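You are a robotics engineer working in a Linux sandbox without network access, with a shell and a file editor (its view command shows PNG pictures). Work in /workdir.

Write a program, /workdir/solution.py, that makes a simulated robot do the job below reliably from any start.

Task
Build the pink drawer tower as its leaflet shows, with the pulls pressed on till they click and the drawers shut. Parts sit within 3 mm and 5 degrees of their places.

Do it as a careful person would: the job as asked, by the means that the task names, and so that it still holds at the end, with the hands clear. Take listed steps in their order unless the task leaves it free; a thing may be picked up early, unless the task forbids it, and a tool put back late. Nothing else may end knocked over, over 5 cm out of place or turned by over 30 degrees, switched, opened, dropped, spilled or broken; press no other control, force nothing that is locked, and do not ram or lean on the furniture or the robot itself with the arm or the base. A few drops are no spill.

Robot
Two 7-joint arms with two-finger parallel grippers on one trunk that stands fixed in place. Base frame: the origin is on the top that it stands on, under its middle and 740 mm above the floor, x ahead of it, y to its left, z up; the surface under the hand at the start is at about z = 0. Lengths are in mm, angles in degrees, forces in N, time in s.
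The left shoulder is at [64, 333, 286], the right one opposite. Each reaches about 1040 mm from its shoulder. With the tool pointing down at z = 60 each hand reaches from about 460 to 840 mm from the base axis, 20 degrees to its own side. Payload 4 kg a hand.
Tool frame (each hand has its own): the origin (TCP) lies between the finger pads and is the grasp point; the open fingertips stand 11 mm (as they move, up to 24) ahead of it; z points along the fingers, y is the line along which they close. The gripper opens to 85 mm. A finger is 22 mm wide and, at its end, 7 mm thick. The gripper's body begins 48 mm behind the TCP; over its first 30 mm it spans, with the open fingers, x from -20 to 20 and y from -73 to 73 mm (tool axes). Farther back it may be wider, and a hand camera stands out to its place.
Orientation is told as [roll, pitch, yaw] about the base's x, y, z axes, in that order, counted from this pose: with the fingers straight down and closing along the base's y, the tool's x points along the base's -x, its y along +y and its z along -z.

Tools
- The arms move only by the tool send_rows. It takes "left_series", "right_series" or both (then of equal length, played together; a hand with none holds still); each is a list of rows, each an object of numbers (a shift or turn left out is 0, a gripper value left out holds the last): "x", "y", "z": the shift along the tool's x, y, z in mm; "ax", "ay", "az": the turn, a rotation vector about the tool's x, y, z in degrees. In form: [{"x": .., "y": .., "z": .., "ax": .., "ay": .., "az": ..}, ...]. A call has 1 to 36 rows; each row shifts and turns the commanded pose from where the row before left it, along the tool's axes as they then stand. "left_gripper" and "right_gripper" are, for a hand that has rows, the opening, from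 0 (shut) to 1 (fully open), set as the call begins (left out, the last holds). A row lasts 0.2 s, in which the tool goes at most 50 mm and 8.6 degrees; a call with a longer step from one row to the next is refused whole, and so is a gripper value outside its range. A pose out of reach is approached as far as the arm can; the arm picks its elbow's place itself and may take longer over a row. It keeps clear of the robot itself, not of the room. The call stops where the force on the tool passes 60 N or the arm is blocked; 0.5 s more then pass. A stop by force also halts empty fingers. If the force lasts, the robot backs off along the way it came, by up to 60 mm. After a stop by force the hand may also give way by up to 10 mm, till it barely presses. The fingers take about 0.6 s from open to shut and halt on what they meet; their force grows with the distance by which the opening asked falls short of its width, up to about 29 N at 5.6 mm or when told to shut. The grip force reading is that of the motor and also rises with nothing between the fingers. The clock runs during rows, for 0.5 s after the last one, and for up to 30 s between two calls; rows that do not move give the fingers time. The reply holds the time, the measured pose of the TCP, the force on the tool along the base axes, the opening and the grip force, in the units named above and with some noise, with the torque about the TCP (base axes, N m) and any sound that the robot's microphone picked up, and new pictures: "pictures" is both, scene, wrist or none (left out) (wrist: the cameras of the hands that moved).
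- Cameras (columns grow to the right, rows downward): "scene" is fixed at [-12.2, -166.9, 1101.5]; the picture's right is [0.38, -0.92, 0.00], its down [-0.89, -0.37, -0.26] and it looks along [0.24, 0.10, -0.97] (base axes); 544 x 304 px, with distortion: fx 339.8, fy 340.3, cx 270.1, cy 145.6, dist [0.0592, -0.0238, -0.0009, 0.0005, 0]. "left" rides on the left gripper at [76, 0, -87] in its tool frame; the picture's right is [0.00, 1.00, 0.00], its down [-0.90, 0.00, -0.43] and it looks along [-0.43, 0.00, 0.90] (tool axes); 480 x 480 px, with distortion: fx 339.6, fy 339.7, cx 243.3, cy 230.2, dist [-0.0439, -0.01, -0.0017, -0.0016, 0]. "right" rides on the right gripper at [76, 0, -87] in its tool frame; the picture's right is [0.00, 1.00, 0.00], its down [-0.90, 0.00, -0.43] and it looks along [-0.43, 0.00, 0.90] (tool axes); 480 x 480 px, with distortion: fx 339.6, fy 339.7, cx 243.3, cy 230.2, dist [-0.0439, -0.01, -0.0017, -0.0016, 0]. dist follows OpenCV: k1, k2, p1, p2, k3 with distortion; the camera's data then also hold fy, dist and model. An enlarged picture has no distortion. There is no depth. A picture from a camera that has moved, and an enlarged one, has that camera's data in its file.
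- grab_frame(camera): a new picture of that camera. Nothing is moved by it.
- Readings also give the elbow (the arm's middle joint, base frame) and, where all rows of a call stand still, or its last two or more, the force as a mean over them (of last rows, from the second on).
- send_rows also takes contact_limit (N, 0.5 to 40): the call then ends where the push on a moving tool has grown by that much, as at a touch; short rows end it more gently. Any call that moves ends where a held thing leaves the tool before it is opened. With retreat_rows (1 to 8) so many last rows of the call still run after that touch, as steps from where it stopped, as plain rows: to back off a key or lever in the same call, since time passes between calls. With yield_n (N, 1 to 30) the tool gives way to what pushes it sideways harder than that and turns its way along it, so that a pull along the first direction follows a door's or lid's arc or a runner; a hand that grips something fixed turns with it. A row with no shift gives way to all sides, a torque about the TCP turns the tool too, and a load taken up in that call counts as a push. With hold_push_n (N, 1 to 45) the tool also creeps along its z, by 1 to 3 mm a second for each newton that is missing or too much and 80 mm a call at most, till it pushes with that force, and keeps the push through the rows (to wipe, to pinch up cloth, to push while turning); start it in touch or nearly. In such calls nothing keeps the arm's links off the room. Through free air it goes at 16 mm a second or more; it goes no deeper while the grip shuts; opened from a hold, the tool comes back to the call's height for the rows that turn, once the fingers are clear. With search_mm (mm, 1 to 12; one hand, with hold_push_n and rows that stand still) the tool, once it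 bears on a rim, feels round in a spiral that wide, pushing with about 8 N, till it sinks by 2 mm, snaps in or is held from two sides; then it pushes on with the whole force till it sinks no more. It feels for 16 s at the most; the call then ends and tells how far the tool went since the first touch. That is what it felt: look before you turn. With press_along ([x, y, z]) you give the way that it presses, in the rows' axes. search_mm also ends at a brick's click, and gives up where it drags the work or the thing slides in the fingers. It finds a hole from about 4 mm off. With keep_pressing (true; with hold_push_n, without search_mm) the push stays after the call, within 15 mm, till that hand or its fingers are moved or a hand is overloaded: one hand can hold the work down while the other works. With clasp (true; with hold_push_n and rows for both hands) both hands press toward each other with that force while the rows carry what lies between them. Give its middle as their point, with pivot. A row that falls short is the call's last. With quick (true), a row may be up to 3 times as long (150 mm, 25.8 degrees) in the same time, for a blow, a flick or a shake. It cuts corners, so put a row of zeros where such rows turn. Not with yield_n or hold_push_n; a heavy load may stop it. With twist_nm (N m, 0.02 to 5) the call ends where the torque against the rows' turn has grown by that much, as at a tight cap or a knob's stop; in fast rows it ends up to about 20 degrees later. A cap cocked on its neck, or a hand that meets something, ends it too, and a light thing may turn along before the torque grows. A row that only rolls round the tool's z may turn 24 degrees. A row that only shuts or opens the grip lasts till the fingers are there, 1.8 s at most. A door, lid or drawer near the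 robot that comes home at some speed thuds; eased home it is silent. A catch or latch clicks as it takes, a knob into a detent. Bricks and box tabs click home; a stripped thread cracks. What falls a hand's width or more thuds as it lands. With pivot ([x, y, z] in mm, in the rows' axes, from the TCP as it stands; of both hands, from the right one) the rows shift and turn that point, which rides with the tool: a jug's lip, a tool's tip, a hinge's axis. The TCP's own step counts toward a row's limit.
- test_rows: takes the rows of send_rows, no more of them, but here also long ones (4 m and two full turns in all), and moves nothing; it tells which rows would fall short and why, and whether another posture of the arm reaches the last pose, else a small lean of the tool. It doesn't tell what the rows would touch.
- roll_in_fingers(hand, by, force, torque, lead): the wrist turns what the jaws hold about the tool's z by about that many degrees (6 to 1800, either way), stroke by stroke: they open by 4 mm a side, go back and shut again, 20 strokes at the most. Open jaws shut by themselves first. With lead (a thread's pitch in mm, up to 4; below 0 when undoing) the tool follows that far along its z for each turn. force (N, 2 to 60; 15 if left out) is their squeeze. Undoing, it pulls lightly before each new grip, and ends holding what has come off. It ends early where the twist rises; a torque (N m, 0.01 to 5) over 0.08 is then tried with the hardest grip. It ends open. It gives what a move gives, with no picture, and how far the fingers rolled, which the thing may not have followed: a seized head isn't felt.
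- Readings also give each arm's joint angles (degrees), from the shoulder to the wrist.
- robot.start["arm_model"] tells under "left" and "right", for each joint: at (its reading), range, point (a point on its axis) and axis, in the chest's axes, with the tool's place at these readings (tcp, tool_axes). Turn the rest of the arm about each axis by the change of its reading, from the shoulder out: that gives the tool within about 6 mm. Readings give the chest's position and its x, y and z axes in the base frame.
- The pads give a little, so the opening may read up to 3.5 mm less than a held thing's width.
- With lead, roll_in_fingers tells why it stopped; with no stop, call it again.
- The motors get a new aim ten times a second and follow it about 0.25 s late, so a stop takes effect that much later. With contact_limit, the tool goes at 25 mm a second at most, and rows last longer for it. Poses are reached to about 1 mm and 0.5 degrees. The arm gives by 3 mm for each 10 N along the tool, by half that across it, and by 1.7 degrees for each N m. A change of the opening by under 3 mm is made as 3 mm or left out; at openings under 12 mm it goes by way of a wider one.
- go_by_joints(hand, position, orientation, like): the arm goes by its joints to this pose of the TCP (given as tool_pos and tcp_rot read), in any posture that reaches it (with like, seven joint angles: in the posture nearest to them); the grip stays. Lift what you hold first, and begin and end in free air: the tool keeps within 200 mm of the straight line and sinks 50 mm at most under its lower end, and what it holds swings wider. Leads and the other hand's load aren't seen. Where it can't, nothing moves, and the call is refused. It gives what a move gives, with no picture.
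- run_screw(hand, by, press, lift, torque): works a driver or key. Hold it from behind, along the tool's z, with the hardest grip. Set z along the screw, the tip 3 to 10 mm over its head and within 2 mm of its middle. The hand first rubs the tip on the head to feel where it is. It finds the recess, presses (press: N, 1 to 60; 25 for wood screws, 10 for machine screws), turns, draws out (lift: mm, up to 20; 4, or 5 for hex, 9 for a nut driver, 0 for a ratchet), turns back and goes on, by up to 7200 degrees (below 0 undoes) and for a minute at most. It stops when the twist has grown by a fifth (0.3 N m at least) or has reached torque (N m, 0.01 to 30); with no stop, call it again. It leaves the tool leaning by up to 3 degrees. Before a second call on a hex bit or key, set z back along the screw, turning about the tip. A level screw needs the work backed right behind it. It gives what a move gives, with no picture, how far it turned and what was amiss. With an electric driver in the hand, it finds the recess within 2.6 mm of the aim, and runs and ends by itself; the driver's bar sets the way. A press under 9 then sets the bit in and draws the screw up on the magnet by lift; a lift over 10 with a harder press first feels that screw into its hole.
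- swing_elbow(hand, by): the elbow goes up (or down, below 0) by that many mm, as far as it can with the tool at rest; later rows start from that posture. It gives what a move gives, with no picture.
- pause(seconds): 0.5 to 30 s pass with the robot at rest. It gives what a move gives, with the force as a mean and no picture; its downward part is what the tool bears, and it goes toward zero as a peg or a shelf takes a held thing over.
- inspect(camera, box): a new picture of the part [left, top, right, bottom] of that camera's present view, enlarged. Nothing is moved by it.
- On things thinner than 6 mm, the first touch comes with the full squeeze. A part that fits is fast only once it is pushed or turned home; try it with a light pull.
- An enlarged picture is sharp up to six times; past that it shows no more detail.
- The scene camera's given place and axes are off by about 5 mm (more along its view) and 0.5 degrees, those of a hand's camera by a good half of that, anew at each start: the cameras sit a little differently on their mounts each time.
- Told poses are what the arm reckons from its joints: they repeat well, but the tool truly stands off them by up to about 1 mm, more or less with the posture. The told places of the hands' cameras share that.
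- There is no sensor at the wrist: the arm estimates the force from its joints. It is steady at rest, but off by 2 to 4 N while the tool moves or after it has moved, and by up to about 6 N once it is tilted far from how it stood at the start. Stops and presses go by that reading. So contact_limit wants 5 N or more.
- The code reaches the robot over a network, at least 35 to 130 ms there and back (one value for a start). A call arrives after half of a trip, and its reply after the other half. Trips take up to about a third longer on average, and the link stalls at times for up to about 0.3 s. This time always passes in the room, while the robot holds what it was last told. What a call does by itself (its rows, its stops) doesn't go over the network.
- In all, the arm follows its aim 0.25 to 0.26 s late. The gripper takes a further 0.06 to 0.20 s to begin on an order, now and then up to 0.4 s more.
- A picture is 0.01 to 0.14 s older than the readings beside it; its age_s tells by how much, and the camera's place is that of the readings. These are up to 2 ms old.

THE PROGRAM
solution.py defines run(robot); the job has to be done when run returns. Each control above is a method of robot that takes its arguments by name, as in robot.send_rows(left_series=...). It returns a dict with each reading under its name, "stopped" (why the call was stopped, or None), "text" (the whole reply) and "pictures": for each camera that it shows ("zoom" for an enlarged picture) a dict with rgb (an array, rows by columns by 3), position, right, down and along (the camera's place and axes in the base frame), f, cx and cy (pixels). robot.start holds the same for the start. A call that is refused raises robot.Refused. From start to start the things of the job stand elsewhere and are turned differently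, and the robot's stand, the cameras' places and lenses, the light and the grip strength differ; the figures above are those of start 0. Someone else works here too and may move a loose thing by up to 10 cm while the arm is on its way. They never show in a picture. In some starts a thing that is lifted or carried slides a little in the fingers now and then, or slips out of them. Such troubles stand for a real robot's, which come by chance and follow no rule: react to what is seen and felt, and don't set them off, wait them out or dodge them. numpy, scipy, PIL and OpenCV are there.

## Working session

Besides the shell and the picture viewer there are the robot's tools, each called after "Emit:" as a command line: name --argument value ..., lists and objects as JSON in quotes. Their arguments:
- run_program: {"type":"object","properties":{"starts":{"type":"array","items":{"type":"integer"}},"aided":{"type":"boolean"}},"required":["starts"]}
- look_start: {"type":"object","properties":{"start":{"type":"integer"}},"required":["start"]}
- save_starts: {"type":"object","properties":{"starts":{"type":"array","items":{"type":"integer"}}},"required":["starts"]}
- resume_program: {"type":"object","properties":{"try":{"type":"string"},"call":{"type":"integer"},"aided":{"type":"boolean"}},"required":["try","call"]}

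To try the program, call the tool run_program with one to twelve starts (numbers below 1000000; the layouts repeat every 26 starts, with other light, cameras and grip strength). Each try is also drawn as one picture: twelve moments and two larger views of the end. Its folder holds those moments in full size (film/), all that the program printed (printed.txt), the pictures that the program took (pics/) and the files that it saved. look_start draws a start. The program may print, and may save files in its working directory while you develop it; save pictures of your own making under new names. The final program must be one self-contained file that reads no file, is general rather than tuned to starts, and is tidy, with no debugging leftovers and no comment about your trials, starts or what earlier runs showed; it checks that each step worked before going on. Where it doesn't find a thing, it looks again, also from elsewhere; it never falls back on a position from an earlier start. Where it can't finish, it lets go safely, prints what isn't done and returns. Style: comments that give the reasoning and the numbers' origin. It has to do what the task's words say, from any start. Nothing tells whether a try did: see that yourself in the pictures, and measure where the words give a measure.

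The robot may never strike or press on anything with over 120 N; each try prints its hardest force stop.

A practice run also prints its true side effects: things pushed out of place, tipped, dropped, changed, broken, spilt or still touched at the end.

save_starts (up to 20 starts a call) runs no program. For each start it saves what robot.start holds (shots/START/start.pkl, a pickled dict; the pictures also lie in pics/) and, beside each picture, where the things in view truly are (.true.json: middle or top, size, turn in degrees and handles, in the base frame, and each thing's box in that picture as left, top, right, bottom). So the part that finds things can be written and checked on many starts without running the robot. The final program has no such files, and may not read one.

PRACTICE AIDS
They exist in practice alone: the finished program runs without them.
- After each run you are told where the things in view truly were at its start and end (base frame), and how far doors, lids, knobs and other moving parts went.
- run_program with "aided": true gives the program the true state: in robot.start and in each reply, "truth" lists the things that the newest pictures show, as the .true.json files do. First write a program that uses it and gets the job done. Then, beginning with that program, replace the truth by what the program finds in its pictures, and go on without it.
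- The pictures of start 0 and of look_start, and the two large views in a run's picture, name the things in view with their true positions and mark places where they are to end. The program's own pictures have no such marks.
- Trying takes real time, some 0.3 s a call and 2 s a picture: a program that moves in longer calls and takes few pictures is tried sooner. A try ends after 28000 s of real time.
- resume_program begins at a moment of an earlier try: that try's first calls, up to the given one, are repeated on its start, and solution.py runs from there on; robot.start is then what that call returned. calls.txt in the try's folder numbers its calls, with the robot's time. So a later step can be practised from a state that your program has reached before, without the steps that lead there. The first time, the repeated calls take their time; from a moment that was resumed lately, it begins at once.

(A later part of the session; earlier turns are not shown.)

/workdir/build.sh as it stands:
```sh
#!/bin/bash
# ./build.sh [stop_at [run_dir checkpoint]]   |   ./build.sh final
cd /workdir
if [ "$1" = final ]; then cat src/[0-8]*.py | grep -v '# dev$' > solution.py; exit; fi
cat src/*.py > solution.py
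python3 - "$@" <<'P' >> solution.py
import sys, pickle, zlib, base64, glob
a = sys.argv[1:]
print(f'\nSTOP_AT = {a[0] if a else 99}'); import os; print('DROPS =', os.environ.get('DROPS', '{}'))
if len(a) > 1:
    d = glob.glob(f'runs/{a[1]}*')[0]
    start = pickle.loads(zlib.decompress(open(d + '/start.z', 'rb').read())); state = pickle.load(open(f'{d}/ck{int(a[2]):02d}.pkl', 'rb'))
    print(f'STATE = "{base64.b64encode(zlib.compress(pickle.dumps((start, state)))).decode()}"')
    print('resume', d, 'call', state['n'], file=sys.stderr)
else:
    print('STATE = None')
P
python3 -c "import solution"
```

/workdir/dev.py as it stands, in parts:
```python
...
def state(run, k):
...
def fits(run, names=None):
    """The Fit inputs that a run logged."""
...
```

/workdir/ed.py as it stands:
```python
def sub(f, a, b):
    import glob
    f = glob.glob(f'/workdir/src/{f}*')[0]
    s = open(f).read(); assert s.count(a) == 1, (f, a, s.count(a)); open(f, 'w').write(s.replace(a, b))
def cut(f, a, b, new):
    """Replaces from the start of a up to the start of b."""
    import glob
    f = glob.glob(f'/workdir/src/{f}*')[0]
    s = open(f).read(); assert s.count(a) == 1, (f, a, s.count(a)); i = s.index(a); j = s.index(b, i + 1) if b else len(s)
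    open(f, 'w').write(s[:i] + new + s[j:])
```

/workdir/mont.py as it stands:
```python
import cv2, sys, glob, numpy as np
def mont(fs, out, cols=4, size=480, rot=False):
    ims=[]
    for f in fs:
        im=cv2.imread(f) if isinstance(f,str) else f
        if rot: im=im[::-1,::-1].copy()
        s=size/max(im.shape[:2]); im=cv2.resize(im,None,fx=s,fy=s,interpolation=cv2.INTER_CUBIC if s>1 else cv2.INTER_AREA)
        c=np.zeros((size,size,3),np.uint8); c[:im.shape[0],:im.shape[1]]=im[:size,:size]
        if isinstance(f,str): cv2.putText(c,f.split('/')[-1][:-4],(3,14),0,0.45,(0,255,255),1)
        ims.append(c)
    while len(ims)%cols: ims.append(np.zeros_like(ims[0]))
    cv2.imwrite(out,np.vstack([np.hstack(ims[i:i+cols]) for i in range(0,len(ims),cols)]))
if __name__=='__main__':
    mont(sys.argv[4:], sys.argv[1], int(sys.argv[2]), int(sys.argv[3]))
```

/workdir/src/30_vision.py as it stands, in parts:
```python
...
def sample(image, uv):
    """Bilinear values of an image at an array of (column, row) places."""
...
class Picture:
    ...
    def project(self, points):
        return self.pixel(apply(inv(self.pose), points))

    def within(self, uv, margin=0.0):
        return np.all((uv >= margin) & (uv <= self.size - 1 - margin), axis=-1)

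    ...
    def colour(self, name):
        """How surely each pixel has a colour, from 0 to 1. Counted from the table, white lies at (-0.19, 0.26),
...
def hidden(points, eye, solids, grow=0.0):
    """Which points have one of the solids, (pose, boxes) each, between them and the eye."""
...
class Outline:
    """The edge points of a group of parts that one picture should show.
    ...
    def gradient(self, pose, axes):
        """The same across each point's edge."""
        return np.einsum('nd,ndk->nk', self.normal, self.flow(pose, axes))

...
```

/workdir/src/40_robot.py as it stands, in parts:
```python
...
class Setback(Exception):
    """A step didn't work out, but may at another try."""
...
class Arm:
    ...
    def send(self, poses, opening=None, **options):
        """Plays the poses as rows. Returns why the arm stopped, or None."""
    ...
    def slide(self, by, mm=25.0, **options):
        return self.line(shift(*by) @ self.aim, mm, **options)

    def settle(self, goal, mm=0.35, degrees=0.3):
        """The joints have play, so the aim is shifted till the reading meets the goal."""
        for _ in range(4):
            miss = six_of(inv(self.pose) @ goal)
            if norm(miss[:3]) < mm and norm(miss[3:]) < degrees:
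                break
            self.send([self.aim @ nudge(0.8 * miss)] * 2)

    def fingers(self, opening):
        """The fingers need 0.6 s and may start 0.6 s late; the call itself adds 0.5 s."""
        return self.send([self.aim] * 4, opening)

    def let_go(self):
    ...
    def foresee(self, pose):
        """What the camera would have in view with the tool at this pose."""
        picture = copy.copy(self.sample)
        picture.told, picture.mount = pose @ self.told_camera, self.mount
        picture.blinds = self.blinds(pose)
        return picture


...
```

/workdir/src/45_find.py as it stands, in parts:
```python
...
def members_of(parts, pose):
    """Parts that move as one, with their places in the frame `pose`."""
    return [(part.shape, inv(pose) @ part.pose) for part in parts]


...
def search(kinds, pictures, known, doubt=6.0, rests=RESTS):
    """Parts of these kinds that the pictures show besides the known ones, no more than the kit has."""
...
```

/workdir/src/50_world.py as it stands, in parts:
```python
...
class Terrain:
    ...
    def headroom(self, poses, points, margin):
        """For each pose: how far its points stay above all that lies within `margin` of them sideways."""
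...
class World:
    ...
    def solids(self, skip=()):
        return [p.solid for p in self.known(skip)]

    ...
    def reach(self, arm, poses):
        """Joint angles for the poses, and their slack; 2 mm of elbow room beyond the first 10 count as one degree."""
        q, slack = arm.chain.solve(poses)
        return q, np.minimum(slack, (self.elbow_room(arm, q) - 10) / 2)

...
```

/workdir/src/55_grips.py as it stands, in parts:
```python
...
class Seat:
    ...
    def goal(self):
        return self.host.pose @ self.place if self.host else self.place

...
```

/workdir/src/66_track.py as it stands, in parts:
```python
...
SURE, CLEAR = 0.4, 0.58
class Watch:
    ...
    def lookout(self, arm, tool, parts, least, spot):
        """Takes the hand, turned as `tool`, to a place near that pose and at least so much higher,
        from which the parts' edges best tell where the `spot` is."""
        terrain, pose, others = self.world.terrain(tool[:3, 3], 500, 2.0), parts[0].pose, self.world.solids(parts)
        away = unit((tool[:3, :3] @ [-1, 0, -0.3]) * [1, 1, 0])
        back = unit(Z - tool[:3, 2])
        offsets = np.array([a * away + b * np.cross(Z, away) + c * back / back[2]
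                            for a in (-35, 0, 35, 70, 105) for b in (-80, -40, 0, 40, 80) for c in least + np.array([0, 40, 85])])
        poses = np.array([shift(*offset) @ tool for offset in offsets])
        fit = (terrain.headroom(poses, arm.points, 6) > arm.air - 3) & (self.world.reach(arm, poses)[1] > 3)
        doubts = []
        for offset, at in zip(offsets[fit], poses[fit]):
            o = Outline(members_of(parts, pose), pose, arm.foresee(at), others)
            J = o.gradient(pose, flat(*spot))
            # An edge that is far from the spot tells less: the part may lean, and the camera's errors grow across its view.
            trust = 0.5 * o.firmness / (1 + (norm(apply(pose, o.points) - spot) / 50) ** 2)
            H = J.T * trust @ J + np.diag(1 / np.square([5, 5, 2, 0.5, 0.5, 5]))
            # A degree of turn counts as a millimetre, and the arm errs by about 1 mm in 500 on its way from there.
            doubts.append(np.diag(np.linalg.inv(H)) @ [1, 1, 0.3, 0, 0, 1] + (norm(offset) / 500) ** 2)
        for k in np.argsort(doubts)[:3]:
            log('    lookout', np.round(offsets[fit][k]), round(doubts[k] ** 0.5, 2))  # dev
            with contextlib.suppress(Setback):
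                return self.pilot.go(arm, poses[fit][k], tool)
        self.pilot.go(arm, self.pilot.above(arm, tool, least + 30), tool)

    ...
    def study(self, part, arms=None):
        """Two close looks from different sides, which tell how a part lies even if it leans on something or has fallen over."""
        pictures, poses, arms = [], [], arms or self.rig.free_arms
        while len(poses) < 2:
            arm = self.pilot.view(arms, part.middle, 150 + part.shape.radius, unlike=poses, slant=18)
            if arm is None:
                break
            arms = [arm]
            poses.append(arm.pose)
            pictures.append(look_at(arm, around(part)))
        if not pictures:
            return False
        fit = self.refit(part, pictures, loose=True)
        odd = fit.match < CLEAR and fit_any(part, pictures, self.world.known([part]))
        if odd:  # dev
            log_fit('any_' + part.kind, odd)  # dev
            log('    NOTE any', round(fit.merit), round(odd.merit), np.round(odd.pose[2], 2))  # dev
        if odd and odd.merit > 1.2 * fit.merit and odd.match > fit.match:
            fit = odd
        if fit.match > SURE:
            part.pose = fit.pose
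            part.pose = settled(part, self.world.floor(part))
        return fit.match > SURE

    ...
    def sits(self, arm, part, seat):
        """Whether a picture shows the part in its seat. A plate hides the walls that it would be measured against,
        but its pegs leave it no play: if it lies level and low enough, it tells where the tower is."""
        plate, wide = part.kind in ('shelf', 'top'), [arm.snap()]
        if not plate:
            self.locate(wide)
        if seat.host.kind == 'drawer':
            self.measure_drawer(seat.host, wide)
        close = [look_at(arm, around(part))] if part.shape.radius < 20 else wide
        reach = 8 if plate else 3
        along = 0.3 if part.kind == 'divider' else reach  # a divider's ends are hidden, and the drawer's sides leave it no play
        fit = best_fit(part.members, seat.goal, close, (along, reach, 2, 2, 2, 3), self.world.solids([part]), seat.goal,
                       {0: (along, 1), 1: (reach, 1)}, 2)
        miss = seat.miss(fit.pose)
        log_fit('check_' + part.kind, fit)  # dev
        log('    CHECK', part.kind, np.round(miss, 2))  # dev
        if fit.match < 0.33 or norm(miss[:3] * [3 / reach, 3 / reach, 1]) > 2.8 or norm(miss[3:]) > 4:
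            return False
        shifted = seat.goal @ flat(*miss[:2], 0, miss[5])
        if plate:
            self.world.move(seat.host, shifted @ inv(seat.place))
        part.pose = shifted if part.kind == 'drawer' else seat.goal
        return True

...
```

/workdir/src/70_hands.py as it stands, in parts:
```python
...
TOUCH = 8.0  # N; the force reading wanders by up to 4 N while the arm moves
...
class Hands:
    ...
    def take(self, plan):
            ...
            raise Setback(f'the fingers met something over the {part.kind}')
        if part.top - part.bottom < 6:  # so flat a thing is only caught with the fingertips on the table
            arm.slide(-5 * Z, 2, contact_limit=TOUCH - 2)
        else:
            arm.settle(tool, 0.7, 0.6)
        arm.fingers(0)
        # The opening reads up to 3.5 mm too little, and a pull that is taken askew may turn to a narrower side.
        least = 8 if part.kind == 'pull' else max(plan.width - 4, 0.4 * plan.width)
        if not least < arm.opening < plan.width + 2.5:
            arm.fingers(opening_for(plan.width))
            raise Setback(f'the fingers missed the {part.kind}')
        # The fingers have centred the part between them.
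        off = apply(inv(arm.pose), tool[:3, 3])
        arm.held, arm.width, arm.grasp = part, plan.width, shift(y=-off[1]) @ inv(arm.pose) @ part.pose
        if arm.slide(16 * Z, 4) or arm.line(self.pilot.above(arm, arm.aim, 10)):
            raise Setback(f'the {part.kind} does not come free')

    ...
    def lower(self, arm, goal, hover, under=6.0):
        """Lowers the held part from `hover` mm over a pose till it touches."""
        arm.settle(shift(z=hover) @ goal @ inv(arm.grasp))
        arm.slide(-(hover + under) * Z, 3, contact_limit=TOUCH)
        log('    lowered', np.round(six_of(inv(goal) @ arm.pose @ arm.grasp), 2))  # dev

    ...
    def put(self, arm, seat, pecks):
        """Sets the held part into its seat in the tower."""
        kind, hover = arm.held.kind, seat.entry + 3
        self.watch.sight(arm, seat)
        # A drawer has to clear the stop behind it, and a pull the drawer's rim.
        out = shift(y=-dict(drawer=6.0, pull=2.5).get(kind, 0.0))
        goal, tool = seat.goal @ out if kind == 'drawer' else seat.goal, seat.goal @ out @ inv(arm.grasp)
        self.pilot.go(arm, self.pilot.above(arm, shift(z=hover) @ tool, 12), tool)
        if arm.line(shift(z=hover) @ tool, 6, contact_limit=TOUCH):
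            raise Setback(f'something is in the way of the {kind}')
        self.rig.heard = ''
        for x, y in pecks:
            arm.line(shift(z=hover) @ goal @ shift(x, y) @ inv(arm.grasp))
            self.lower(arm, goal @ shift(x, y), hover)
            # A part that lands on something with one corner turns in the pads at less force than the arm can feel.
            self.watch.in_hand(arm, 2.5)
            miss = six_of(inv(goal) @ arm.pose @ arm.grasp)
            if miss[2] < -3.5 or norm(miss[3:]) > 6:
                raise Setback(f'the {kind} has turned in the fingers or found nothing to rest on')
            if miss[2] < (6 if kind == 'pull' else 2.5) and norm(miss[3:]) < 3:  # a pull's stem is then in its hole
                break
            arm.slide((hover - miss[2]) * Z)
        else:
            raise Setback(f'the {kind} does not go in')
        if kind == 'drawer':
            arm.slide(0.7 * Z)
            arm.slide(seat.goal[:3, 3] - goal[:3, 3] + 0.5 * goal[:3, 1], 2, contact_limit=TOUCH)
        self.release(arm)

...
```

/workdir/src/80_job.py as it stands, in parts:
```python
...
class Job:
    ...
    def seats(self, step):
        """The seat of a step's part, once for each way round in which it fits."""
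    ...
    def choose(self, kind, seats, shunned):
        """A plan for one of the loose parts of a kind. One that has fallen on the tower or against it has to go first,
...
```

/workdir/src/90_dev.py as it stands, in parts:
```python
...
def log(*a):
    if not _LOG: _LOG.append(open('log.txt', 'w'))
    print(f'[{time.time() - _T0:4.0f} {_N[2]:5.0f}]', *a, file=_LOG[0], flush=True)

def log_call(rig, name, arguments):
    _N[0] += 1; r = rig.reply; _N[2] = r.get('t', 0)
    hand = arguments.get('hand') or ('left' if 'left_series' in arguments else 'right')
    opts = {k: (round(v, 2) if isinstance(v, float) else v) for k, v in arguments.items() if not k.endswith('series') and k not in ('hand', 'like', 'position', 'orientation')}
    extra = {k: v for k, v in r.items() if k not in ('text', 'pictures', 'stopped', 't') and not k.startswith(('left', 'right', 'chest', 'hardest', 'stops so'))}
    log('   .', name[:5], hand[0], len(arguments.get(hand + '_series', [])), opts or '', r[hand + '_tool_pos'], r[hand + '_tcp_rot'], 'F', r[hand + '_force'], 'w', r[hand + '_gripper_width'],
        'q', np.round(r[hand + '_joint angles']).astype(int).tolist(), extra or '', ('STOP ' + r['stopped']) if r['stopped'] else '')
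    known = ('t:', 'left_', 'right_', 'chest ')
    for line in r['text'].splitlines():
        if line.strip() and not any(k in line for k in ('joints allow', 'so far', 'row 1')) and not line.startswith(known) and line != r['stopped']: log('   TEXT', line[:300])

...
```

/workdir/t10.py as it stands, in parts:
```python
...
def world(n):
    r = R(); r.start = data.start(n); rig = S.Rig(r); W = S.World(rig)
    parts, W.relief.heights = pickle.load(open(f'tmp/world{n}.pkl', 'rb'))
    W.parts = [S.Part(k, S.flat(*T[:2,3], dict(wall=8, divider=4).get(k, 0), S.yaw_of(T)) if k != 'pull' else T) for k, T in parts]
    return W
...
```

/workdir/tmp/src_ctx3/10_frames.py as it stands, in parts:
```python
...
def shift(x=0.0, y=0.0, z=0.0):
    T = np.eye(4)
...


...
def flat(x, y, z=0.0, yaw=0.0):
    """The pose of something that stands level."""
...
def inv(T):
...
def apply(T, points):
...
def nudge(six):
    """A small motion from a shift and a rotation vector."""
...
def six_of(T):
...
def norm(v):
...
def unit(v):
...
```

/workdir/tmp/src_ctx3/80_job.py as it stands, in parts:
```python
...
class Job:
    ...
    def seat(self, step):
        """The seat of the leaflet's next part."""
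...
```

View /workdir/runs/023_start53/film.png

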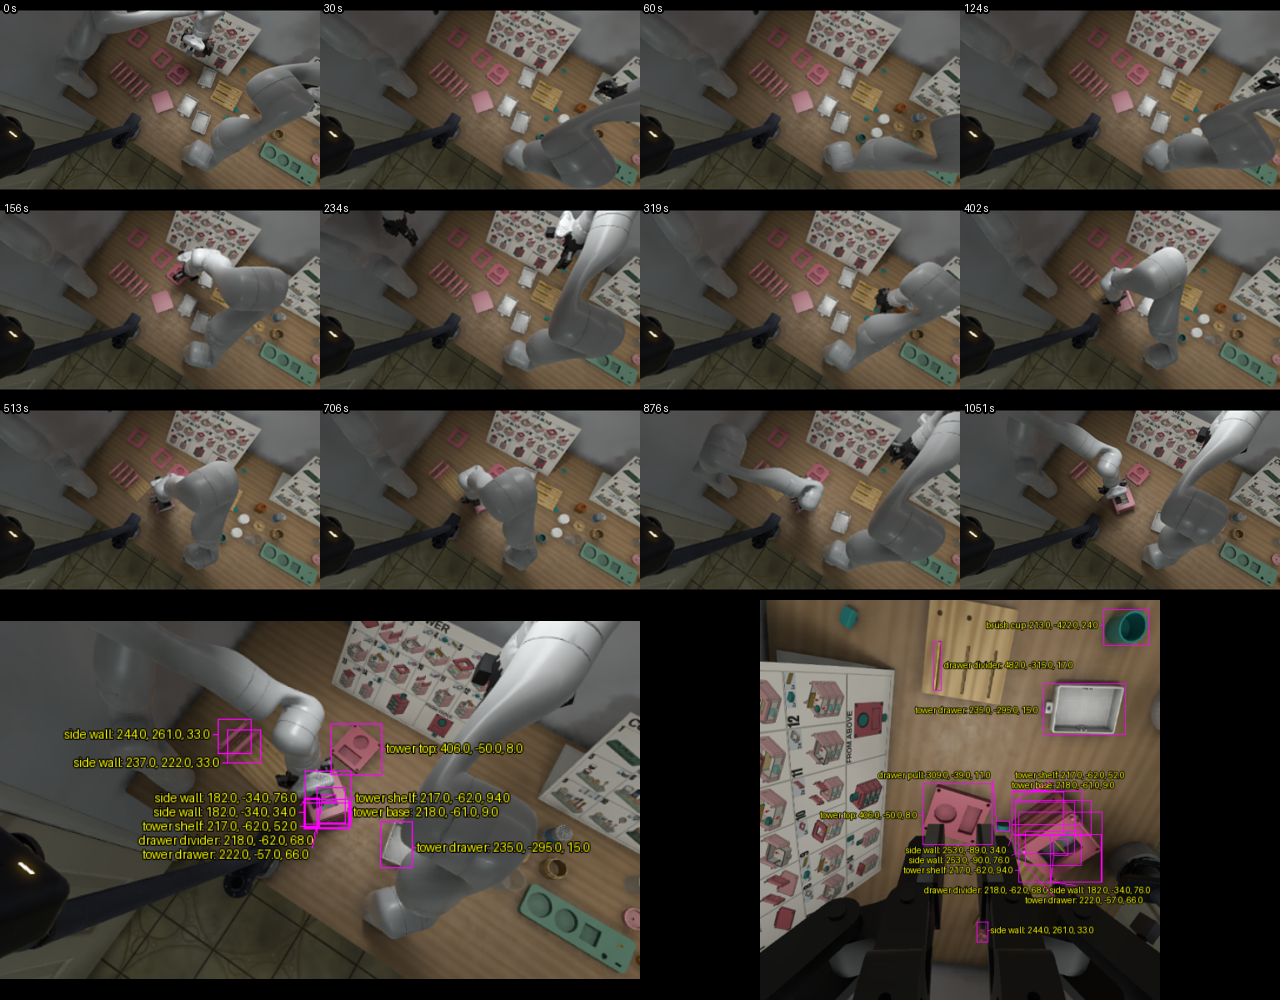

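```bash
cd /workdir && d=runs/023_start53; python3 mont.py tmp/m.png 3 480 $d/f004*0.jpg $d/f005*.jpg $d/f006*.jpg $d/f009*.jpg $d/f012*.jpg $d/f018*.jpg; W=260 ./lg -c 023_start53 10 10 | sed -n '/PLAN pull .460/,$p' | grep -E '^\[.*\] \. ' | cut -c1-230 | head -40
```

```text
[ 456 851] . send_ r 29 [438.3, -329.9, 420.0] [-0.1, 0.5, -179.9] F [1.0, -0.3, -0.8] w 31.2 q [2, 8, 3, 76, -1, 95, 1] 
[ 459 858] . send_ l 34 [418.5, 7.9, 100.2] [-0.1, -15.6, -88.4] F [-1.0, -0.4, -1.8] w 14.0 q [42, 33, 12, 108, -34, 36, -97] 
[ 462 861] . send_ l 5 [456.0, 107.1, 63.1] [-0.2, -15.9, -92.2] F [0.2, -0.8, -0.7] w 14.0 q [24, 37, 7, 110, -36, 34, -76] 
[ 462 863] . send_ l 2 {'left_gripper': 0.42} [455.9, 107.1, 63.2] [-0.2, -15.9, -92.1] F [-0.2, -1.3, -1.0] w 36.0 q [24, 37, 7, 110, -36, 34, -76] 
[ 463 864] . send_ l 2 [457.6, 108.4, 62.8] [0.2, -15.6, -92.3] F [-0.1, -0.7, -1.1] w 36.0 q [24, 36, 7, 110, -36, 34, -76] 
[ 463 865] . send_ l 2 [459.0, 108.1, 62.0] [-0.1, -15.2, -92.2] F [0.0, -0.6, -1.6] w 36.0 q [25, 37, 8, 110, -36, 35, -76] 
[ 464 866] . send_ l 2 {'contact_limit': 8.0} [458.6, 108.8, 28.1] [-0.1, -15.2, -92.2] F [1.0, 1.4, -0.3] w 36.0 q [22, 41, 5, 111, -38, 30, -73] 
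[ 465 868] . send_ l 4 {'left_gripper': 0.0} [458.8, 108.6, 28.0] [-0.1, -15.2, -91.8] F [-0.6, 0.4, -0.7] w 27.2 q [23, 41, 5, 111, -38, 30, -73] 
[ 466 869] . send_ l 4 [458.8, 108.3, 45.0] [-0.1, -15.2, -91.9] F [2.1, -0.3, -1.5] w 26.8 q [24, 39, 7, 110, -37, 32, -75] 
[ 466 870] . send_ l 1 [458.6, 108.4, 58.2] [-0.1, -15.2, -91.8] F [-0.9, -0.1, -0.9] w 26.8 q [24, 37, 8, 110, -36, 34, -76] 
[ 471 876] . send_ l 22 [212.5, -64.7, 127.5] [0.4, 14.6, -128.3] F [1.2, 0.4, 0.2] w 26.8 q [84, 34, 10, 99, 8, 57, -132] 
[ 478 882] . send_ l 10 [258.8, -2.5, 148.6] [0.2, 14.8, -128.3] F [0.9, 0.2, 0.9] w 26.8 q [77, 27, 12, 106, 10, 55, -124] 
[ 480 884] . send_ l 7 {'contact_limit': 8.0} [259.0, -3.1, 109.6] [0.4, 14.7, -128.2] F [0.2, 2.2, 5.9] w 26.8 q [77, 31, 12, 109, 10, 48, -126] 
[ 482 885] . send_ l 1 [258.6, -3.8, 109.6] [0.4, 15.0, -128.0] F [2.2, 4.4, 6.2] w 26.8 q [78, 31, 12, 108, 10, 48, -126] 
[ 485 886] . send_ l 2 [259.3, -4.5, 107.5] [0.1, 15.0, -128.2] F [0.6, 7.0, 12.0] w 26.0 q [77, 32, 12, 108, 10, 48, -126] 
[ 487 887] . send_ l 2 [260.4, -5.2, 107.3] [0.0, 15.0, -128.2] F [-0.2, 7.0, 13.7] w 26.0 q [77, 32, 12, 108, 9, 49, -125] 
[ 488 888] . send_ l 2 [260.9, -5.0, 106.3] [-0.2, 15.1, -127.7] F [0.6, 6.3, 16.0] w 26.0 q [77, 32, 12, 108, 9, 49, -126] 
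[ 490 889] . send_ l 2 [261.5, -4.7, 103.5] [0.0, 15.1, -128.0] F [0.9, 7.2, 11.4] w 26.0 q [77, 32, 12, 108, 9, 48, -126] 
[ 494 891] . send_ l 6 {'contact_limit': 8.0} [260.9, -6.2, 93.2] [0.2, 15.2, -127.9] F [2.8, 3.4, 1.1] w 26.0 q [78, 33, 12, 108, 10, 46, -126] {'stopped in row 4 (left hand)': "the force on the tool changed by as much as was ask
[ 501 893] . send_ l 4 {'left_gripper': 0.42} [260.3, -7.7, 93.4] [0.2, 15.2, -128.0] F [-0.4, 0.3, 0.1] w 36.0 q [78, 34, 12, 108, 9, 47, -126] 
[ 502 894] . send_ l 2 [259.8, -7.1, 133.7] [0.3, 15.2, -128.0] F [0.3, 0.2, 0.2] w 36.0 q [78, 29, 12, 106, 10, 53, -125] 
[ 502 895] . send_ l 3 [260.6, -6.4, 137.9] [0.1, -0.1, -128.6] F [0.4, 2.1, 1.0] w 36.0 q [63, 24, 5, 112, -3, 45, -107] 
[ 503 897] . send_ l 4 {'left_gripper': 0.0} [260.4, -6.4, 137.8] [0.0, -0.2, -128.6] F [-0.9, 1.6, 1.1] w 0.0 q [63, 24, 5, 112, -3, 45, -107] 
[ 503 898] . send_ l 3 [260.2, -5.9, 110.9] [0.0, -0.2, -128.6] F [0.5, 0.6, -0.3] w 0.0 q [63, 27, 5, 114, -4, 40, -107] 
[ 504 899] . send_ l 2 [260.0, -5.6, 111.0] [0.1, -0.2, -128.6] F [-0.1, 0.5, 0.3] w 0.0 q [63, 27, 5, 114, -4, 40, -107] 
[ 504 900] . send_ l 2 [261.1, -5.4, 110.9] [0.1, -0.2, -128.1] F [0.0, -0.2, 1.0] w 0.0 q [62, 27, 5, 114, -4, 40, -107] 
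[ 505 901] . send_ l 2 [261.0, -4.6, 110.5] [-0.3, 0.5, -128.1] F [0.5, 0.6, -1.0] w 0.0 q [63, 27, 6, 113, -3, 40, -108] 
[ 505 902] . send_ l 2 [261.1, -4.9, 110.5] [0.1, -0.2, -128.5] F [-1.2, 1.4, 0.5] w 0.0 q [62, 27, 5, 114, -4, 40, -106] 
[ 506 904] . send_ l 5 {'contact_limit': 8.0} [261.1, -4.5, 97.5] [0.0, -0.2, -128.6] F [1.4, -0.8, -0.4] w 0.0 q [62, 28, 5, 114, -4, 38, -106] 
[ 506 905] . send_ l 1 [261.1, -4.6, 95.4] [0.0, -0.2, -128.6] F [-0.2, -1.2, -0.7] w 0.0 q [62, 28, 5, 115, -4, 37, -106] 
[ 507 906] . send_ l 1 [260.9, -4.5, 93.1] [0.0, -0.2, -128.6] F [-0.3, 0.7, -0.2] w 0.0 q [62, 29, 5, 115, -4, 37, -106] 
[ 507 906] . send_ l 1 [260.9, -4.7, 91.2] [0.0, -0.2, -128.6] F [0.6, -1.2, 0.1] w 0.0 q [62, 29, 5, 115, -4, 36, -106] 
[ 508 907] . send_ l 1 [261.0, -4.4, 89.0] [0.0, -0.2, -128.6] F [-0.9, -0.7, -0.4] w 0.0 q [62, 29, 5, 115, -4, 36, -106] 
[ 509 908] . send_ l 1 [261.2, -4.7, 88.7] [0.1, -0.2, -128.6] F [-0.9, 0.5, 1.8] w 0.0 q [62, 29, 5, 115, -4, 36, -106] 
[ 511 909] . send_ l 1 [261.4, -4.5, 88.5] [0.1, -0.3, -128.6] F [-1.0, 2.0, 6.8] w 0.0 q [62, 29, 5, 115, -4, 36, -106] 
[ 514 910] . send_ l 3 [259.6, -6.4, 138.1] [0.1, -0.2, -128.6] F [0.7, 1.4, 0.3] w 0.0 q [63, 24, 6, 112, -3, 45, -107] 
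[ 517 913] . send_ l 3 [216.4, -61.1, 162.8] [0.1, 0.0, -128.5] F [1.5, 0.4, 0.5] w 0.0 q [72, 24, 5, 104, -3, 51, -117] 
[ 525 922] . send_ l 31 [441.6, 328.2, 419.0] [0.3, -0.2, -180.0] F [1.3, 0.0, -0.9] w 0.0 q [14, 9, 18, 76, -3, 95, 3] 
[ 528 930] . send_ r 34 [305.2, -28.0, 191.8] [-0.1, 13.7, -20.2] F [0.5, 0.1, -1.1] w 31.2 q [19, 26, -32, 102, 1, 61, 111] 
[ 537 940] . send_ r 36 [233.1, 33.7, 191.3] [-0.3, 14.0, 119.9] F [0.3, -0.1, -1.5] w 31.2 q [91, 27, 28, 98, -1, 66, -125] 
```

View /workdir/tmp/m.png

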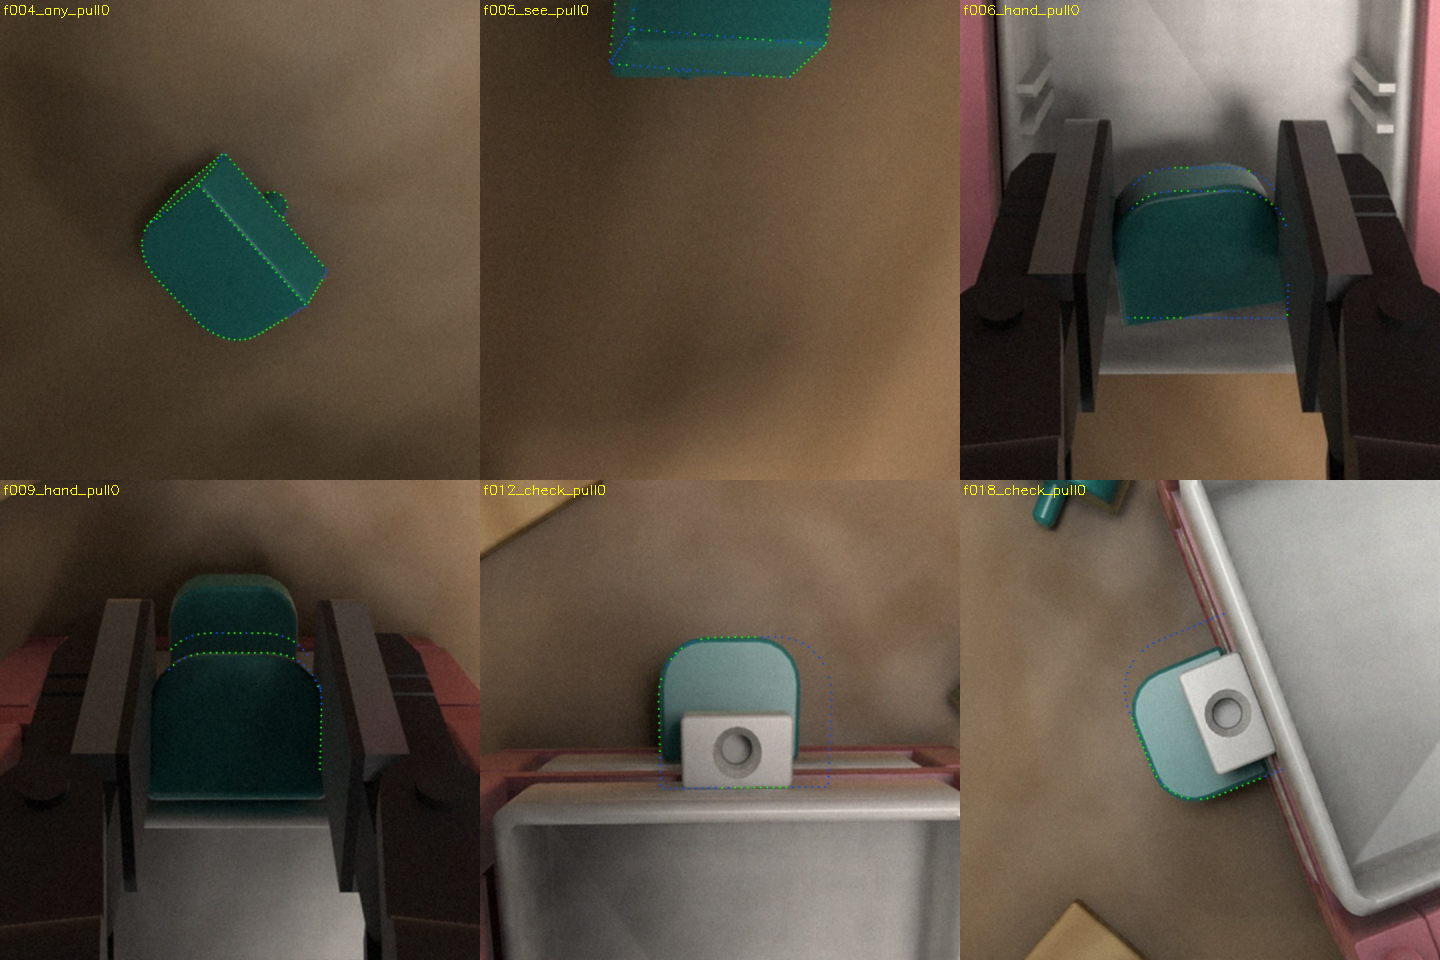

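```bash
cd /workdir && cat > t25.py <<'E'
from dev import *
S.log = lambda *a: None
job = state('023_start53', 10); w = job.world
r = [r for r in fits('023_start53') if r.n == 5][0]
part = min((p for p in w.loose if p.kind == 'pull'), key=lambda p: S.norm(p.middle - [395, -424, 8])); part.pose = r.prior
plan = job.choose('pull', job.seats(9), [])
print(plan.arm.name, plan.cost, S.six_of(part.pose))
arm, tool = plan.arm, part.pose @ plan.grip
Z = S.Z; np_ = np
terrain, pose, others = w.terrain(tool[:3, 3], 500, 2.0), part.pose, w.solids([part])
away = S.unit((tool[:3, :3] @ [-1, 0, -0.3]) * [1, 1, 0]); back = S.unit(Z - tool[:3, 2]); spot = part.middle
for a in (-35, 0, 35, 70, 105):
  for b in (-40, 0, 40):
    for c in (70, 110):
        off = a * away + b * np.cross(Z, away) + c * back / back[2]; at = S.shift(*off) @ tool
        pic = arm.foresee(at); o = S.Outline(part.members, pose, pic, others)
        J = o.gradient(pose, S.flat(*spot)); trust = 0.5 * o.firmness
        H = J.T * trust @ J + np.diag(1 / np.square([5, 5, 2, 0.5, 0.5, 5]))
        print(a, b, c, round(terrain.headroom(at, arm.points, 6)[0]), round(w.reach(arm, [at])[1][0]), pic.project(spot), len(o.uv), np.sqrt(np.diag(np.linalg.inv(H)))[[0,1,2,5]])
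E
python3 t25.py
```

```text
left 1.8359609418714815 [ 460.05   84.99    8.08    0.67  -46.78 -172.18]
-35 -40 70 72 14 [307.49 254.91] 98 [0.71 1.66 1.68 3.58]
-35 -40 110 112 14 [298.93 222.32] 142 [0.63 1.52 1.75 3.27]
-35 0 70 72 14 [246.73 255.11] 89 [0.71 1.73 1.7  3.78]
-35 0 110 112 14 [246.08 222.41] 111 [0.46 1.55 1.76 3.26]
-35 40 70 72 14 [185.76 255.2 ] 123 [0.52 1.65 1.63 3.36]
-35 40 110 112 14 [193.09 222.49] 142 [0.55 1.55 1.75 3.28]
0 -40 70 58 14 [314.94 213.04] 140 [0.58 1.27 1.57 2.75]
0 -40 110 100 14 [304.39 183.26] 128 [0.6  1.21 1.76 2.93]
0 0 70 55 14 [247.18 213.13] 110 [0.37 1.33 1.61 2.81]
0 0 110 96 14 [246.39 183.27] 96 [0.41 1.22 1.76 2.99]
0 40 70 -1904 9 [179.16 213.24] 140 [0.49 1.3  1.58 2.78]
0 40 110 -1842 11 [188.2  183.36] 128 [0.53 1.23 1.76 2.94]
35 -40 70 55 14 [324.13 160.38] 121 [0.53 0.87 1.52 2.31]
35 -40 110 95 14 [310.9  135.89] 148 [0.55 0.85 1.75 2.75]
35 0 70 52 14 [247.71 160.27] 84 [0.32 0.89 1.54 2.42]
35 0 110 92 14 [246.73 135.74] 110 [0.37 0.86 1.76 2.83]
35 40 70 -1915 -1 [170.95 160.42] 109 [0.46 0.9  1.53 2.33]
35 40 110 -1875 1 [182.33 135.86] 144 [0.49 0.88 1.76 2.77]
70 -40 70 72 15 [335.64  92.74] 154 [0.47 0.5  1.4  1.78]
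70 -40 110 112 15 [318.72  77.65] 147 [0.48 0.53 1.64 2.01]
70 0 70 72 14 [248.34  92.2 ] 116 [0.29 0.52 1.43 1.84]
70 0 110 112 14 [247.12  77.21] 130 [0.33 0.54 1.65 2.04]
70 40 70 -1915 -5 [160.58  92.49] 147 [0.4  0.52 1.4  1.79]
70 40 110 -1875 -5 [175.23  77.41] 147 [0.43 0.55 1.64 2.01]
105 -40 70 58 15 [350.01   4.41] 98 [0.57 0.36 1.71 1.48]
105 -40 110 100 15 [328.04   5.36] 100 [0.55 0.39 1.85 1.76]
105 0 70 60 14 [249.07   2.89] 86 [0.37 0.38 1.78 1.52]
105 0 110 102 15 [247.54   4.37] 88 [0.42 0.4  1.88 1.77]
105 40 70 -1915 -6 [147.44   3.6 ] 97 [0.51 0.38 1.71 1.49]
105 40 110 -1875 -5 [166.63   4.78] 99 [0.5  0.41 1.86 1.77]
```

```bash
cd /workdir && cat > st.py <<'E'
import re, glob, sys, collections, numpy as np
d = collections.defaultdict(list)
for pat in sys.argv[1:]:
  for f in glob.glob(f'runs/{pat}*/log.txt'):
    for l in open(f):
        m = re.search(r'fit f(\d+) (\S+) match ([\d.]+) seen (\d+)', l)
        if m: d[m[2]].append(float(m[3]))
for k in sorted(d):
    v = np.sort(d[k]); print(f'{k:14s} n={len(v):3d} med {np.median(v):.2f} low', *[f'{x:.2f}' for x in v[:9]])
E
python3 st.py 020 021 022; grep -h "left_gripper': 0.0}\|right_gripper': 0.0}" runs/02[0-2]*/log.txt | sed -e 's/.* w \([0-9.]*\) q.*/\1/' | sort -n | uniq -c | awk '{printf "%s×%s ", $2, $1}'
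```

```text
any_cup        n=  2 med 0.26 low 0.24 0.28
any_pull       n=  9 med 0.53 low 0.37 0.42 0.46 0.49 0.53 0.54 0.55 0.56 0.58
check_cup      n=  2 med 0.51 low 0.50 0.51
check_divider  n= 23 med 0.66 low 0.19 0.52 0.55 0.58 0.60 0.61 0.63 0.63 0.64
check_drawer   n= 26 med 0.68 low 0.57 0.58 0.60 0.61 0.62 0.62 0.63 0.64 0.65
check_pull     n= 21 med 0.61 low 0.40 0.46 0.49 0.51 0.52 0.53 0.55 0.56 0.57
check_shelf    n= 16 med 0.62 low 0.56 0.57 0.57 0.58 0.59 0.60 0.62 0.62 0.63
check_top      n=  5 med 0.61 low 0.31 0.60 0.61 0.62 0.69
check_wall     n= 57 med 0.62 low 0.32 0.55 0.55 0.55 0.56 0.57 0.57 0.58 0.59
hand_cup       n=  3 med 0.50 low 0.49 0.50 0.54
hand_divider   n= 57 med 0.62 low 0.09 0.10 0.17 0.17 0.35 0.40 0.45 0.46 0.46
hand_drawer    n= 43 med 0.47 low 0.24 0.26 0.32 0.33 0.33 0.33 0.34 0.35 0.35
hand_pull      n= 58 med 0.61 low 0.30 0.34 0.36 0.38 0.39 0.41 0.43 0.44 0.44
hand_shelf     n= 24 med 0.62 low 0.54 0.55 0.57 0.57 0.59 0.59 0.60 0.60 0.61
hand_top       n= 16 med 0.60 low 0.53 0.54 0.55 0.56 0.56 0.57 0.57 0.60 0.60
hand_wall      n= 89 med 0.53 low 0.27 0.32 0.32 0.34 0.35 0.35 0.35 0.37 0.37
host           n=140 med 0.59 low 0.00 0.00 0.01 0.25 0.28 0.28 0.30 0.30 0.32
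see_base       n= 10 med 0.69 low 0.64 0.66 0.68 0.68 0.69 0.69 0.69 0.70 0.74
see_cup        n=  5 med 0.43 low 0.00 0.00 0.43 0.48 0.50
see_divider    n= 31 med 0.75 low 0.43 0.50 0.56 0.58 0.58 0.58 0.61 0.61 0.64
see_drawer     n= 26 med 0.71 low 0.63 0.63 0.64 0.64 0.65 0.66 0.68 0.68 0.70
see_pull       n=109 med 0.44 low 0.19 0.25 0.25 0.25 0.26 0.26 0.26 0.26 0.26
see_shelf      n= 23 med 0.60 low 0.11 0.12 0.32 0.36 0.39 0.40 0.42 0.57 0.57
see_top        n= 15 med 0.65 low 0.33 0.35 0.63 0.63 0.63 0.64 0.64 0.65 0.66
see_wall       n= 57 med 0.67 low 0.13 0.34 0.48 0.49 0.54 0.55 0.56 0.59 0.60
tower          n=370 med 0.64 low 0.00 0.00 0.00 0.04 0.05 0.07 0.13 0.14 0.16
0.0×6 2.3×10 2.4×17 2.7×8 2.8×5 2.9×12 11.5×4 11.6×5 11.7×20 12.0×17 12.1×9 12.7×1 13.2×1 17.2×2 17.3×2 17.5×1 18.5×1 19.9×2 20.0×1 25.9×7 26.0×7 26.1×6 26.4×3 26.5×4 26.8×4 26.9×7 27.2×3 41.3×2 68.9×2 69.1×2 
```

```bash
cd /workdir && for f in runs/02[0-2]*/log.txt; do awk -v f=$f '/PLAN/{p=$0} /_gripper.: 0.0}/{ if ($0 ~ / w (12.7|13.2|27.2|26.9|17.[0-9]|18.5|19.9|20.0) /) {match($0,/ w [0-9.]+/); s=substr($0,RSTART,RLENGTH); n=split(p,a," "); printf "%s %s | %s\n", f, s, substr(p,14,70); want=3}} want>0 && /fit f.* hand/{print "      ", substr($0,13,45); want--}' $f; done | cut -c1-150 | awk '/runs/{printf "\n%s", $0; next}{printf " %s %s", $2, $5}'; cat t13.py
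```

```text
runs/020_start34/log.txt  w 26.9 | PLAN shelf [434. 178.  10.] right width 26.5 cost 0.24 leans 0 0  f052 0.63 f057 0.42 f059 0.37
runs/020_start34/log.txt  w 19.9 | PLAN shelf [552. 314.  11.] left width 19.5 cost 0.28 leans 0 0  f095 0.62 f100 0.48 f105 0.38
runs/020_start34/log.txt  w 17.3 | PLAN top [301. -76. 136.] right width 18.4 cost 0.0 leans 0 0  f136 0.60
runs/020_start34/log.txt  w 17.5 | PLAN top [301. -76. 136.] right width 18.4 cost 0.0 leans 0 0  f140 0.60
runs/020_start34/log.txt  w 18.5 | PLAN top [300. -75. 137.] left width 18.4 cost 0.06 leans 0 0  f147 0.61 f151 0.57 f155 0.56
runs/020_start34/log.txt  w 13.2 | PLAN top [299. -76. 136.] right width 13.6 cost 0.43 leans 0 0  f165 0.56
runs/020_start34/log.txt  w 12.7 | PLAN top [303. -72. 135.] right width 13.6 cost 0.43 leans 0 0  f171 0.53
runs/021_start36/log.txt  w 19.9 | PLAN shelf [453.  89.   9.] right width 19.5 cost 0.3 leans 0 0  f050 0.65 f054 0.45 f059 0.45
runs/021_start36/log.txt  w 26.9 | PLAN shelf [468. 252.   9.] right width 26.5 cost 0.28 leans 0 0  f104 0.62 f106 0.61 f110 0.32
runs/021_start41/log.txt  w 17.2 | PLAN top [478.  -2.   8.] left width 18.4 cost 0.43 leans 0 0  f173 0.64 f175 0.65 f177 0.67
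runs/021_start44/log.txt  w 20.0 | PLAN shelf [468. 356.   8.] right width 19.5 cost 1.41 leans 15 15  f035 0.64 f039 0.46 f044 0.60
runs/021_start44/log.txt  w 27.2 | PLAN shelf [433. 506.   9.] left width 26.5 cost 0.38 leans 0 0  f068 0.61 f072 0.52 f077 0.58
runs/021_start44/log.txt  w 17.3 | PLAN top [458. 231.   8.] left width 18.4 cost 0.23 leans 0 0  f101 0.65 f105 0.49
runs/022_start48/log.txt  w 26.9 | PLAN shelf [468. 109.   9.] right width 26.5 cost 0.28 leans 0 0  f045 0.63 f047 0.60 f050 0.60
runs/022_start48/log.txt  w 26.9 | PLAN shelf [416. 255.   9.] right width 26.5 cost 0.25 leans 0 0  f086 0.66 f088 0.65 f091 0.65
runs/022_start48/log.txt  w 17.2 | PLAN top [462. -26.   8.] right width 18.4 cost 0.03 leans 0 0  f134 0.71 f136 0.67 f144 0.54
runs/022_start50/log.txt  w 26.9 | PLAN shelf [403. 168.   9.] right width 26.5 cost 0.24 leans 0 0  f041 0.62 f043 0.63 f046 0.55
runs/022_start50/log.txt  w 26.9 | PLAN pull [ 574. -313.    7.] right width 26.0 cost 3.87 leans 7 7 STO f064 0.58 f067 0.74 f070 0.60
runs/022_start50/log.txt  w 26.9 | PLAN shelf [483. 319.   9.] left width 26.5 cost 0.33 leans 0 0  f083 0.55 f085 0.54 f088 0.54
runs/022_start53/log.txt  w 27.2 | PLAN shelf [442.  84.   8.] right width 26.5 cost 0.26 leans 0 0  f042 0.67 f044 0.62 f047 0.53
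runs/022_start54/log.txt  w 27.2 | PLAN shelf [469. 105.   8.] right width 26.5 cost 0.24 leans 0 0  f047 0.59 f049 0.59 f052 0.46from t12 import *
R = list(first_fits(sys.argv[1].split(',')))
ims=[]; rng=np.random.default_rng(0)
def hand(r, prior, pads):
    pics = [shrink(p, prior[:3, 3]) for p in pictures(r)]; spread=(3, 0.5, 3, 1, 5, 1)
    fit = S.best_fit(members(r), prior, pics, spread, (), pads, {0: (1, 1), 2: (1, 1)}, 2); ms=[fit.match]
    for reach, gain in ((8, 0.03), (24, 0.1)):
        if reach == 8 or fit.match < 0.4:
            slid = S.best_fit(members(r), prior, pics, np.multiply(spread, [reach / 8, 1, reach / 8, 1, reach / 8, 1]), (), pads,
                            {0: (reach, 0.75 + reach / 32), 2: (0.6 * reach + 3, 0.75 + reach / 32), 4: (reach + 4, 1.5 + reach / 16)}, 4)
            fit = slid if slid.match > fit.match + gain else fit; ms.append(slid.match)
    return fit, np.array(ms)
import time
for kind in sys.argv[2:]:
  for r in [r for r in R if r.kinds[0][0]==kind]:
    t=time.time(); ref, ms = hand(r, r.prior, r.axes); t=time.time()-t
    six = S.six_of(S.inv(r.axes) @ ref.pose @ S.inv(r.prior) @ r.axes)
    errs=[]
    for k in range(4):
        M = r.axes @ S.nudge(rng.uniform(-1, 1, 6) * [6, 0, 6, 0, 8, 0])
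        f,_ = hand(r, M @ S.inv(r.axes) @ ref.pose, M); errs.append(err(kind, f.pose, ref.pose))
    print(kind, r.run[-2:], r.n, six, ms, 'recover', np.round(errs,1), f'{t:.1f}s', flush=True)
    im = cv2.resize(draw(ref, 500/ref.pairs[0][0].picture.size[0])[0], (500,500)); cv2.putText(im, f'{r.n} {ref.match:.2f} {np.round(six[[0,2,4]],1)}', (5,20), 0, .7, (255,255,255), 2); ims.append(im)
while len(ims)%3: ims.append(0*ims[0])
cv2.imwrite('tmp/m.png', np.vstack([np.hstack(ims[i:i+3]) for i in range(0,len(ims),3)]))
```

```bash
cd /workdir && grep -h "pressed" runs/02[0-2]*/log.txt | cut -c13-90; cat > e5.py <<'E'
from ed import *
sub('66', """        fit = (terrain.headroom(poses, arm.points, 6) > arm.air - 3) & (self.world.reach(arm, poses)[1] > 3)
        doubts = []
        for offset, at in zip(offsets[fit], poses[fit]):
            o = Outline(members_of(parts, pose), pose, arm.foresee(at), others)
""", """        views = np.array([arm.foresee(at) for at in poses])
        fit = (terrain.headroom(poses, arm.points, 6) > arm.air - 3) & (self.world.reach(arm, poses)[1] > 3)
        fit &= [view.within(view.project(spot + 20 * np.r_[np.eye(3)[:2], -np.eye(3)[:2]])).all() for view in views]
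        doubts = []
        for offset, view in zip(offsets[fit], views[fit]):
            o = Outline(members_of(parts, pose), pose, view, others)
""")
sub('66', """        if fit.match > SURE:
            part.pose = fit.pose
        elif not self.study(part, [arm]):""", """        if fit.match > (SURE + CLEAR) / 2:
            part.pose = fit.pose
        elif not self.study(part, [arm]):""")
sub('66', """        if fit.match < 0.33 or norm(miss[:3] * [3 / reach, 3 / reach, 1]) > 2.8 or norm(miss[3:]) > 4:
            return False
""", """        if fit.match < SURE or norm(miss[:3] * [3 / reach, 3 / reach, 1]) > 2.8 or norm(miss[3:]) > 4:
            return False
        if part.kind == 'pull':  # the pull of the storey below has much the same outline, but leaves the white lug bare
            lug = apply(seat.goal, [(x, -3.5, 0.5) for x in range(-7, 8)])
            uv = close[0].project(lug[~hidden(lug, close[0].pose[:3, 3], self.world.solids([part]))])
            if len(uv) and sample(close[0].colour('white') - close[0].colour('teal'), uv).mean() > 0:
                return False
""")
sub('40', """        \"\"\"The joints have play, so the aim is shifted till the reading meets the goal.\"\"\"
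        for _ in range(4):
            miss = six_of(inv(self.pose) @ goal)
            if norm(miss[:3]) < mm and norm(miss[3:]) < degrees:
                break
            self.send([self.aim @ nudge(0.8 * miss)] * 2)
""", """        \"\"\"The joints have play, so the aim is shifted till the reading meets the goal.
        Returns whether the hand is free; held up by 2.8 mm, which is more than the play, it rests on something.\"\"\"
        for _ in range(4):
            miss = six_of(inv(self.pose) @ goal)
            if (self.pose - self.aim)[2, 3] > 2.8:
                return False
            if norm(miss[:3]) < mm and norm(miss[3:]) < degrees:
                break
            self.send([self.aim @ nudge(0.8 * miss)] * 2)
        return True
""")
sub('70', """        arm.settle(shift(z=hover) @ goal @ inv(arm.grasp))
        arm.slide(-(hover + under) * Z, 3, contact_limit=TOUCH)
""", """        if arm.settle(shift(z=hover) @ goal @ inv(arm.grasp)):
            arm.slide(-(hover + under) * Z, 3, contact_limit=TOUCH)
""")
sub('70', """            if miss[2] < -3.5 or norm(miss[3:]) > 6:
                raise Setback(f'the {kind} has turned in the fingers or found nothing to rest on')
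""", """            if not -3.5 < miss[2] < hover - 1 or norm(miss[3:]) > 6:
                raise Setback(f'the {kind} has turned in the fingers, or does not rest where it should')
""")
sub('70', """        if not least < arm.opening < plan.width + 2.5:
""", """        if not least < arm.opening < plan.width + (1 if plan.seat.host else 2.5):
""")
sub('70', "f'the fingers missed the {part.kind}'", "f'the fingers missed the {part.kind} or have it askew'")
sub('90', """'F', r[hand + '_force'], 'w',""", """'lag', np.round((rig.arms[hand == 'right'].pose - rig.arms[hand == 'right'].aim)[:3, 3], 1), 'F', r[hand + '_force'], 'w',""")
E
python3 e5.py && ./build.sh 12 022_start53 10
```

```text
     pressed [ 0.9  0.3 -7.5] snap
     pressed [  0.4   1.2 -10.3] snap
     pressed [  0.7   0.5 -10.3] snap
     pressed [-0.1  0.7 -9.6] snap
     pressed [ 0.8  0.9 -8.6] snapresume runs/022_start53 call 361
```

```bash
cd /workdir && ./build.sh
```

```text
(no output)
```

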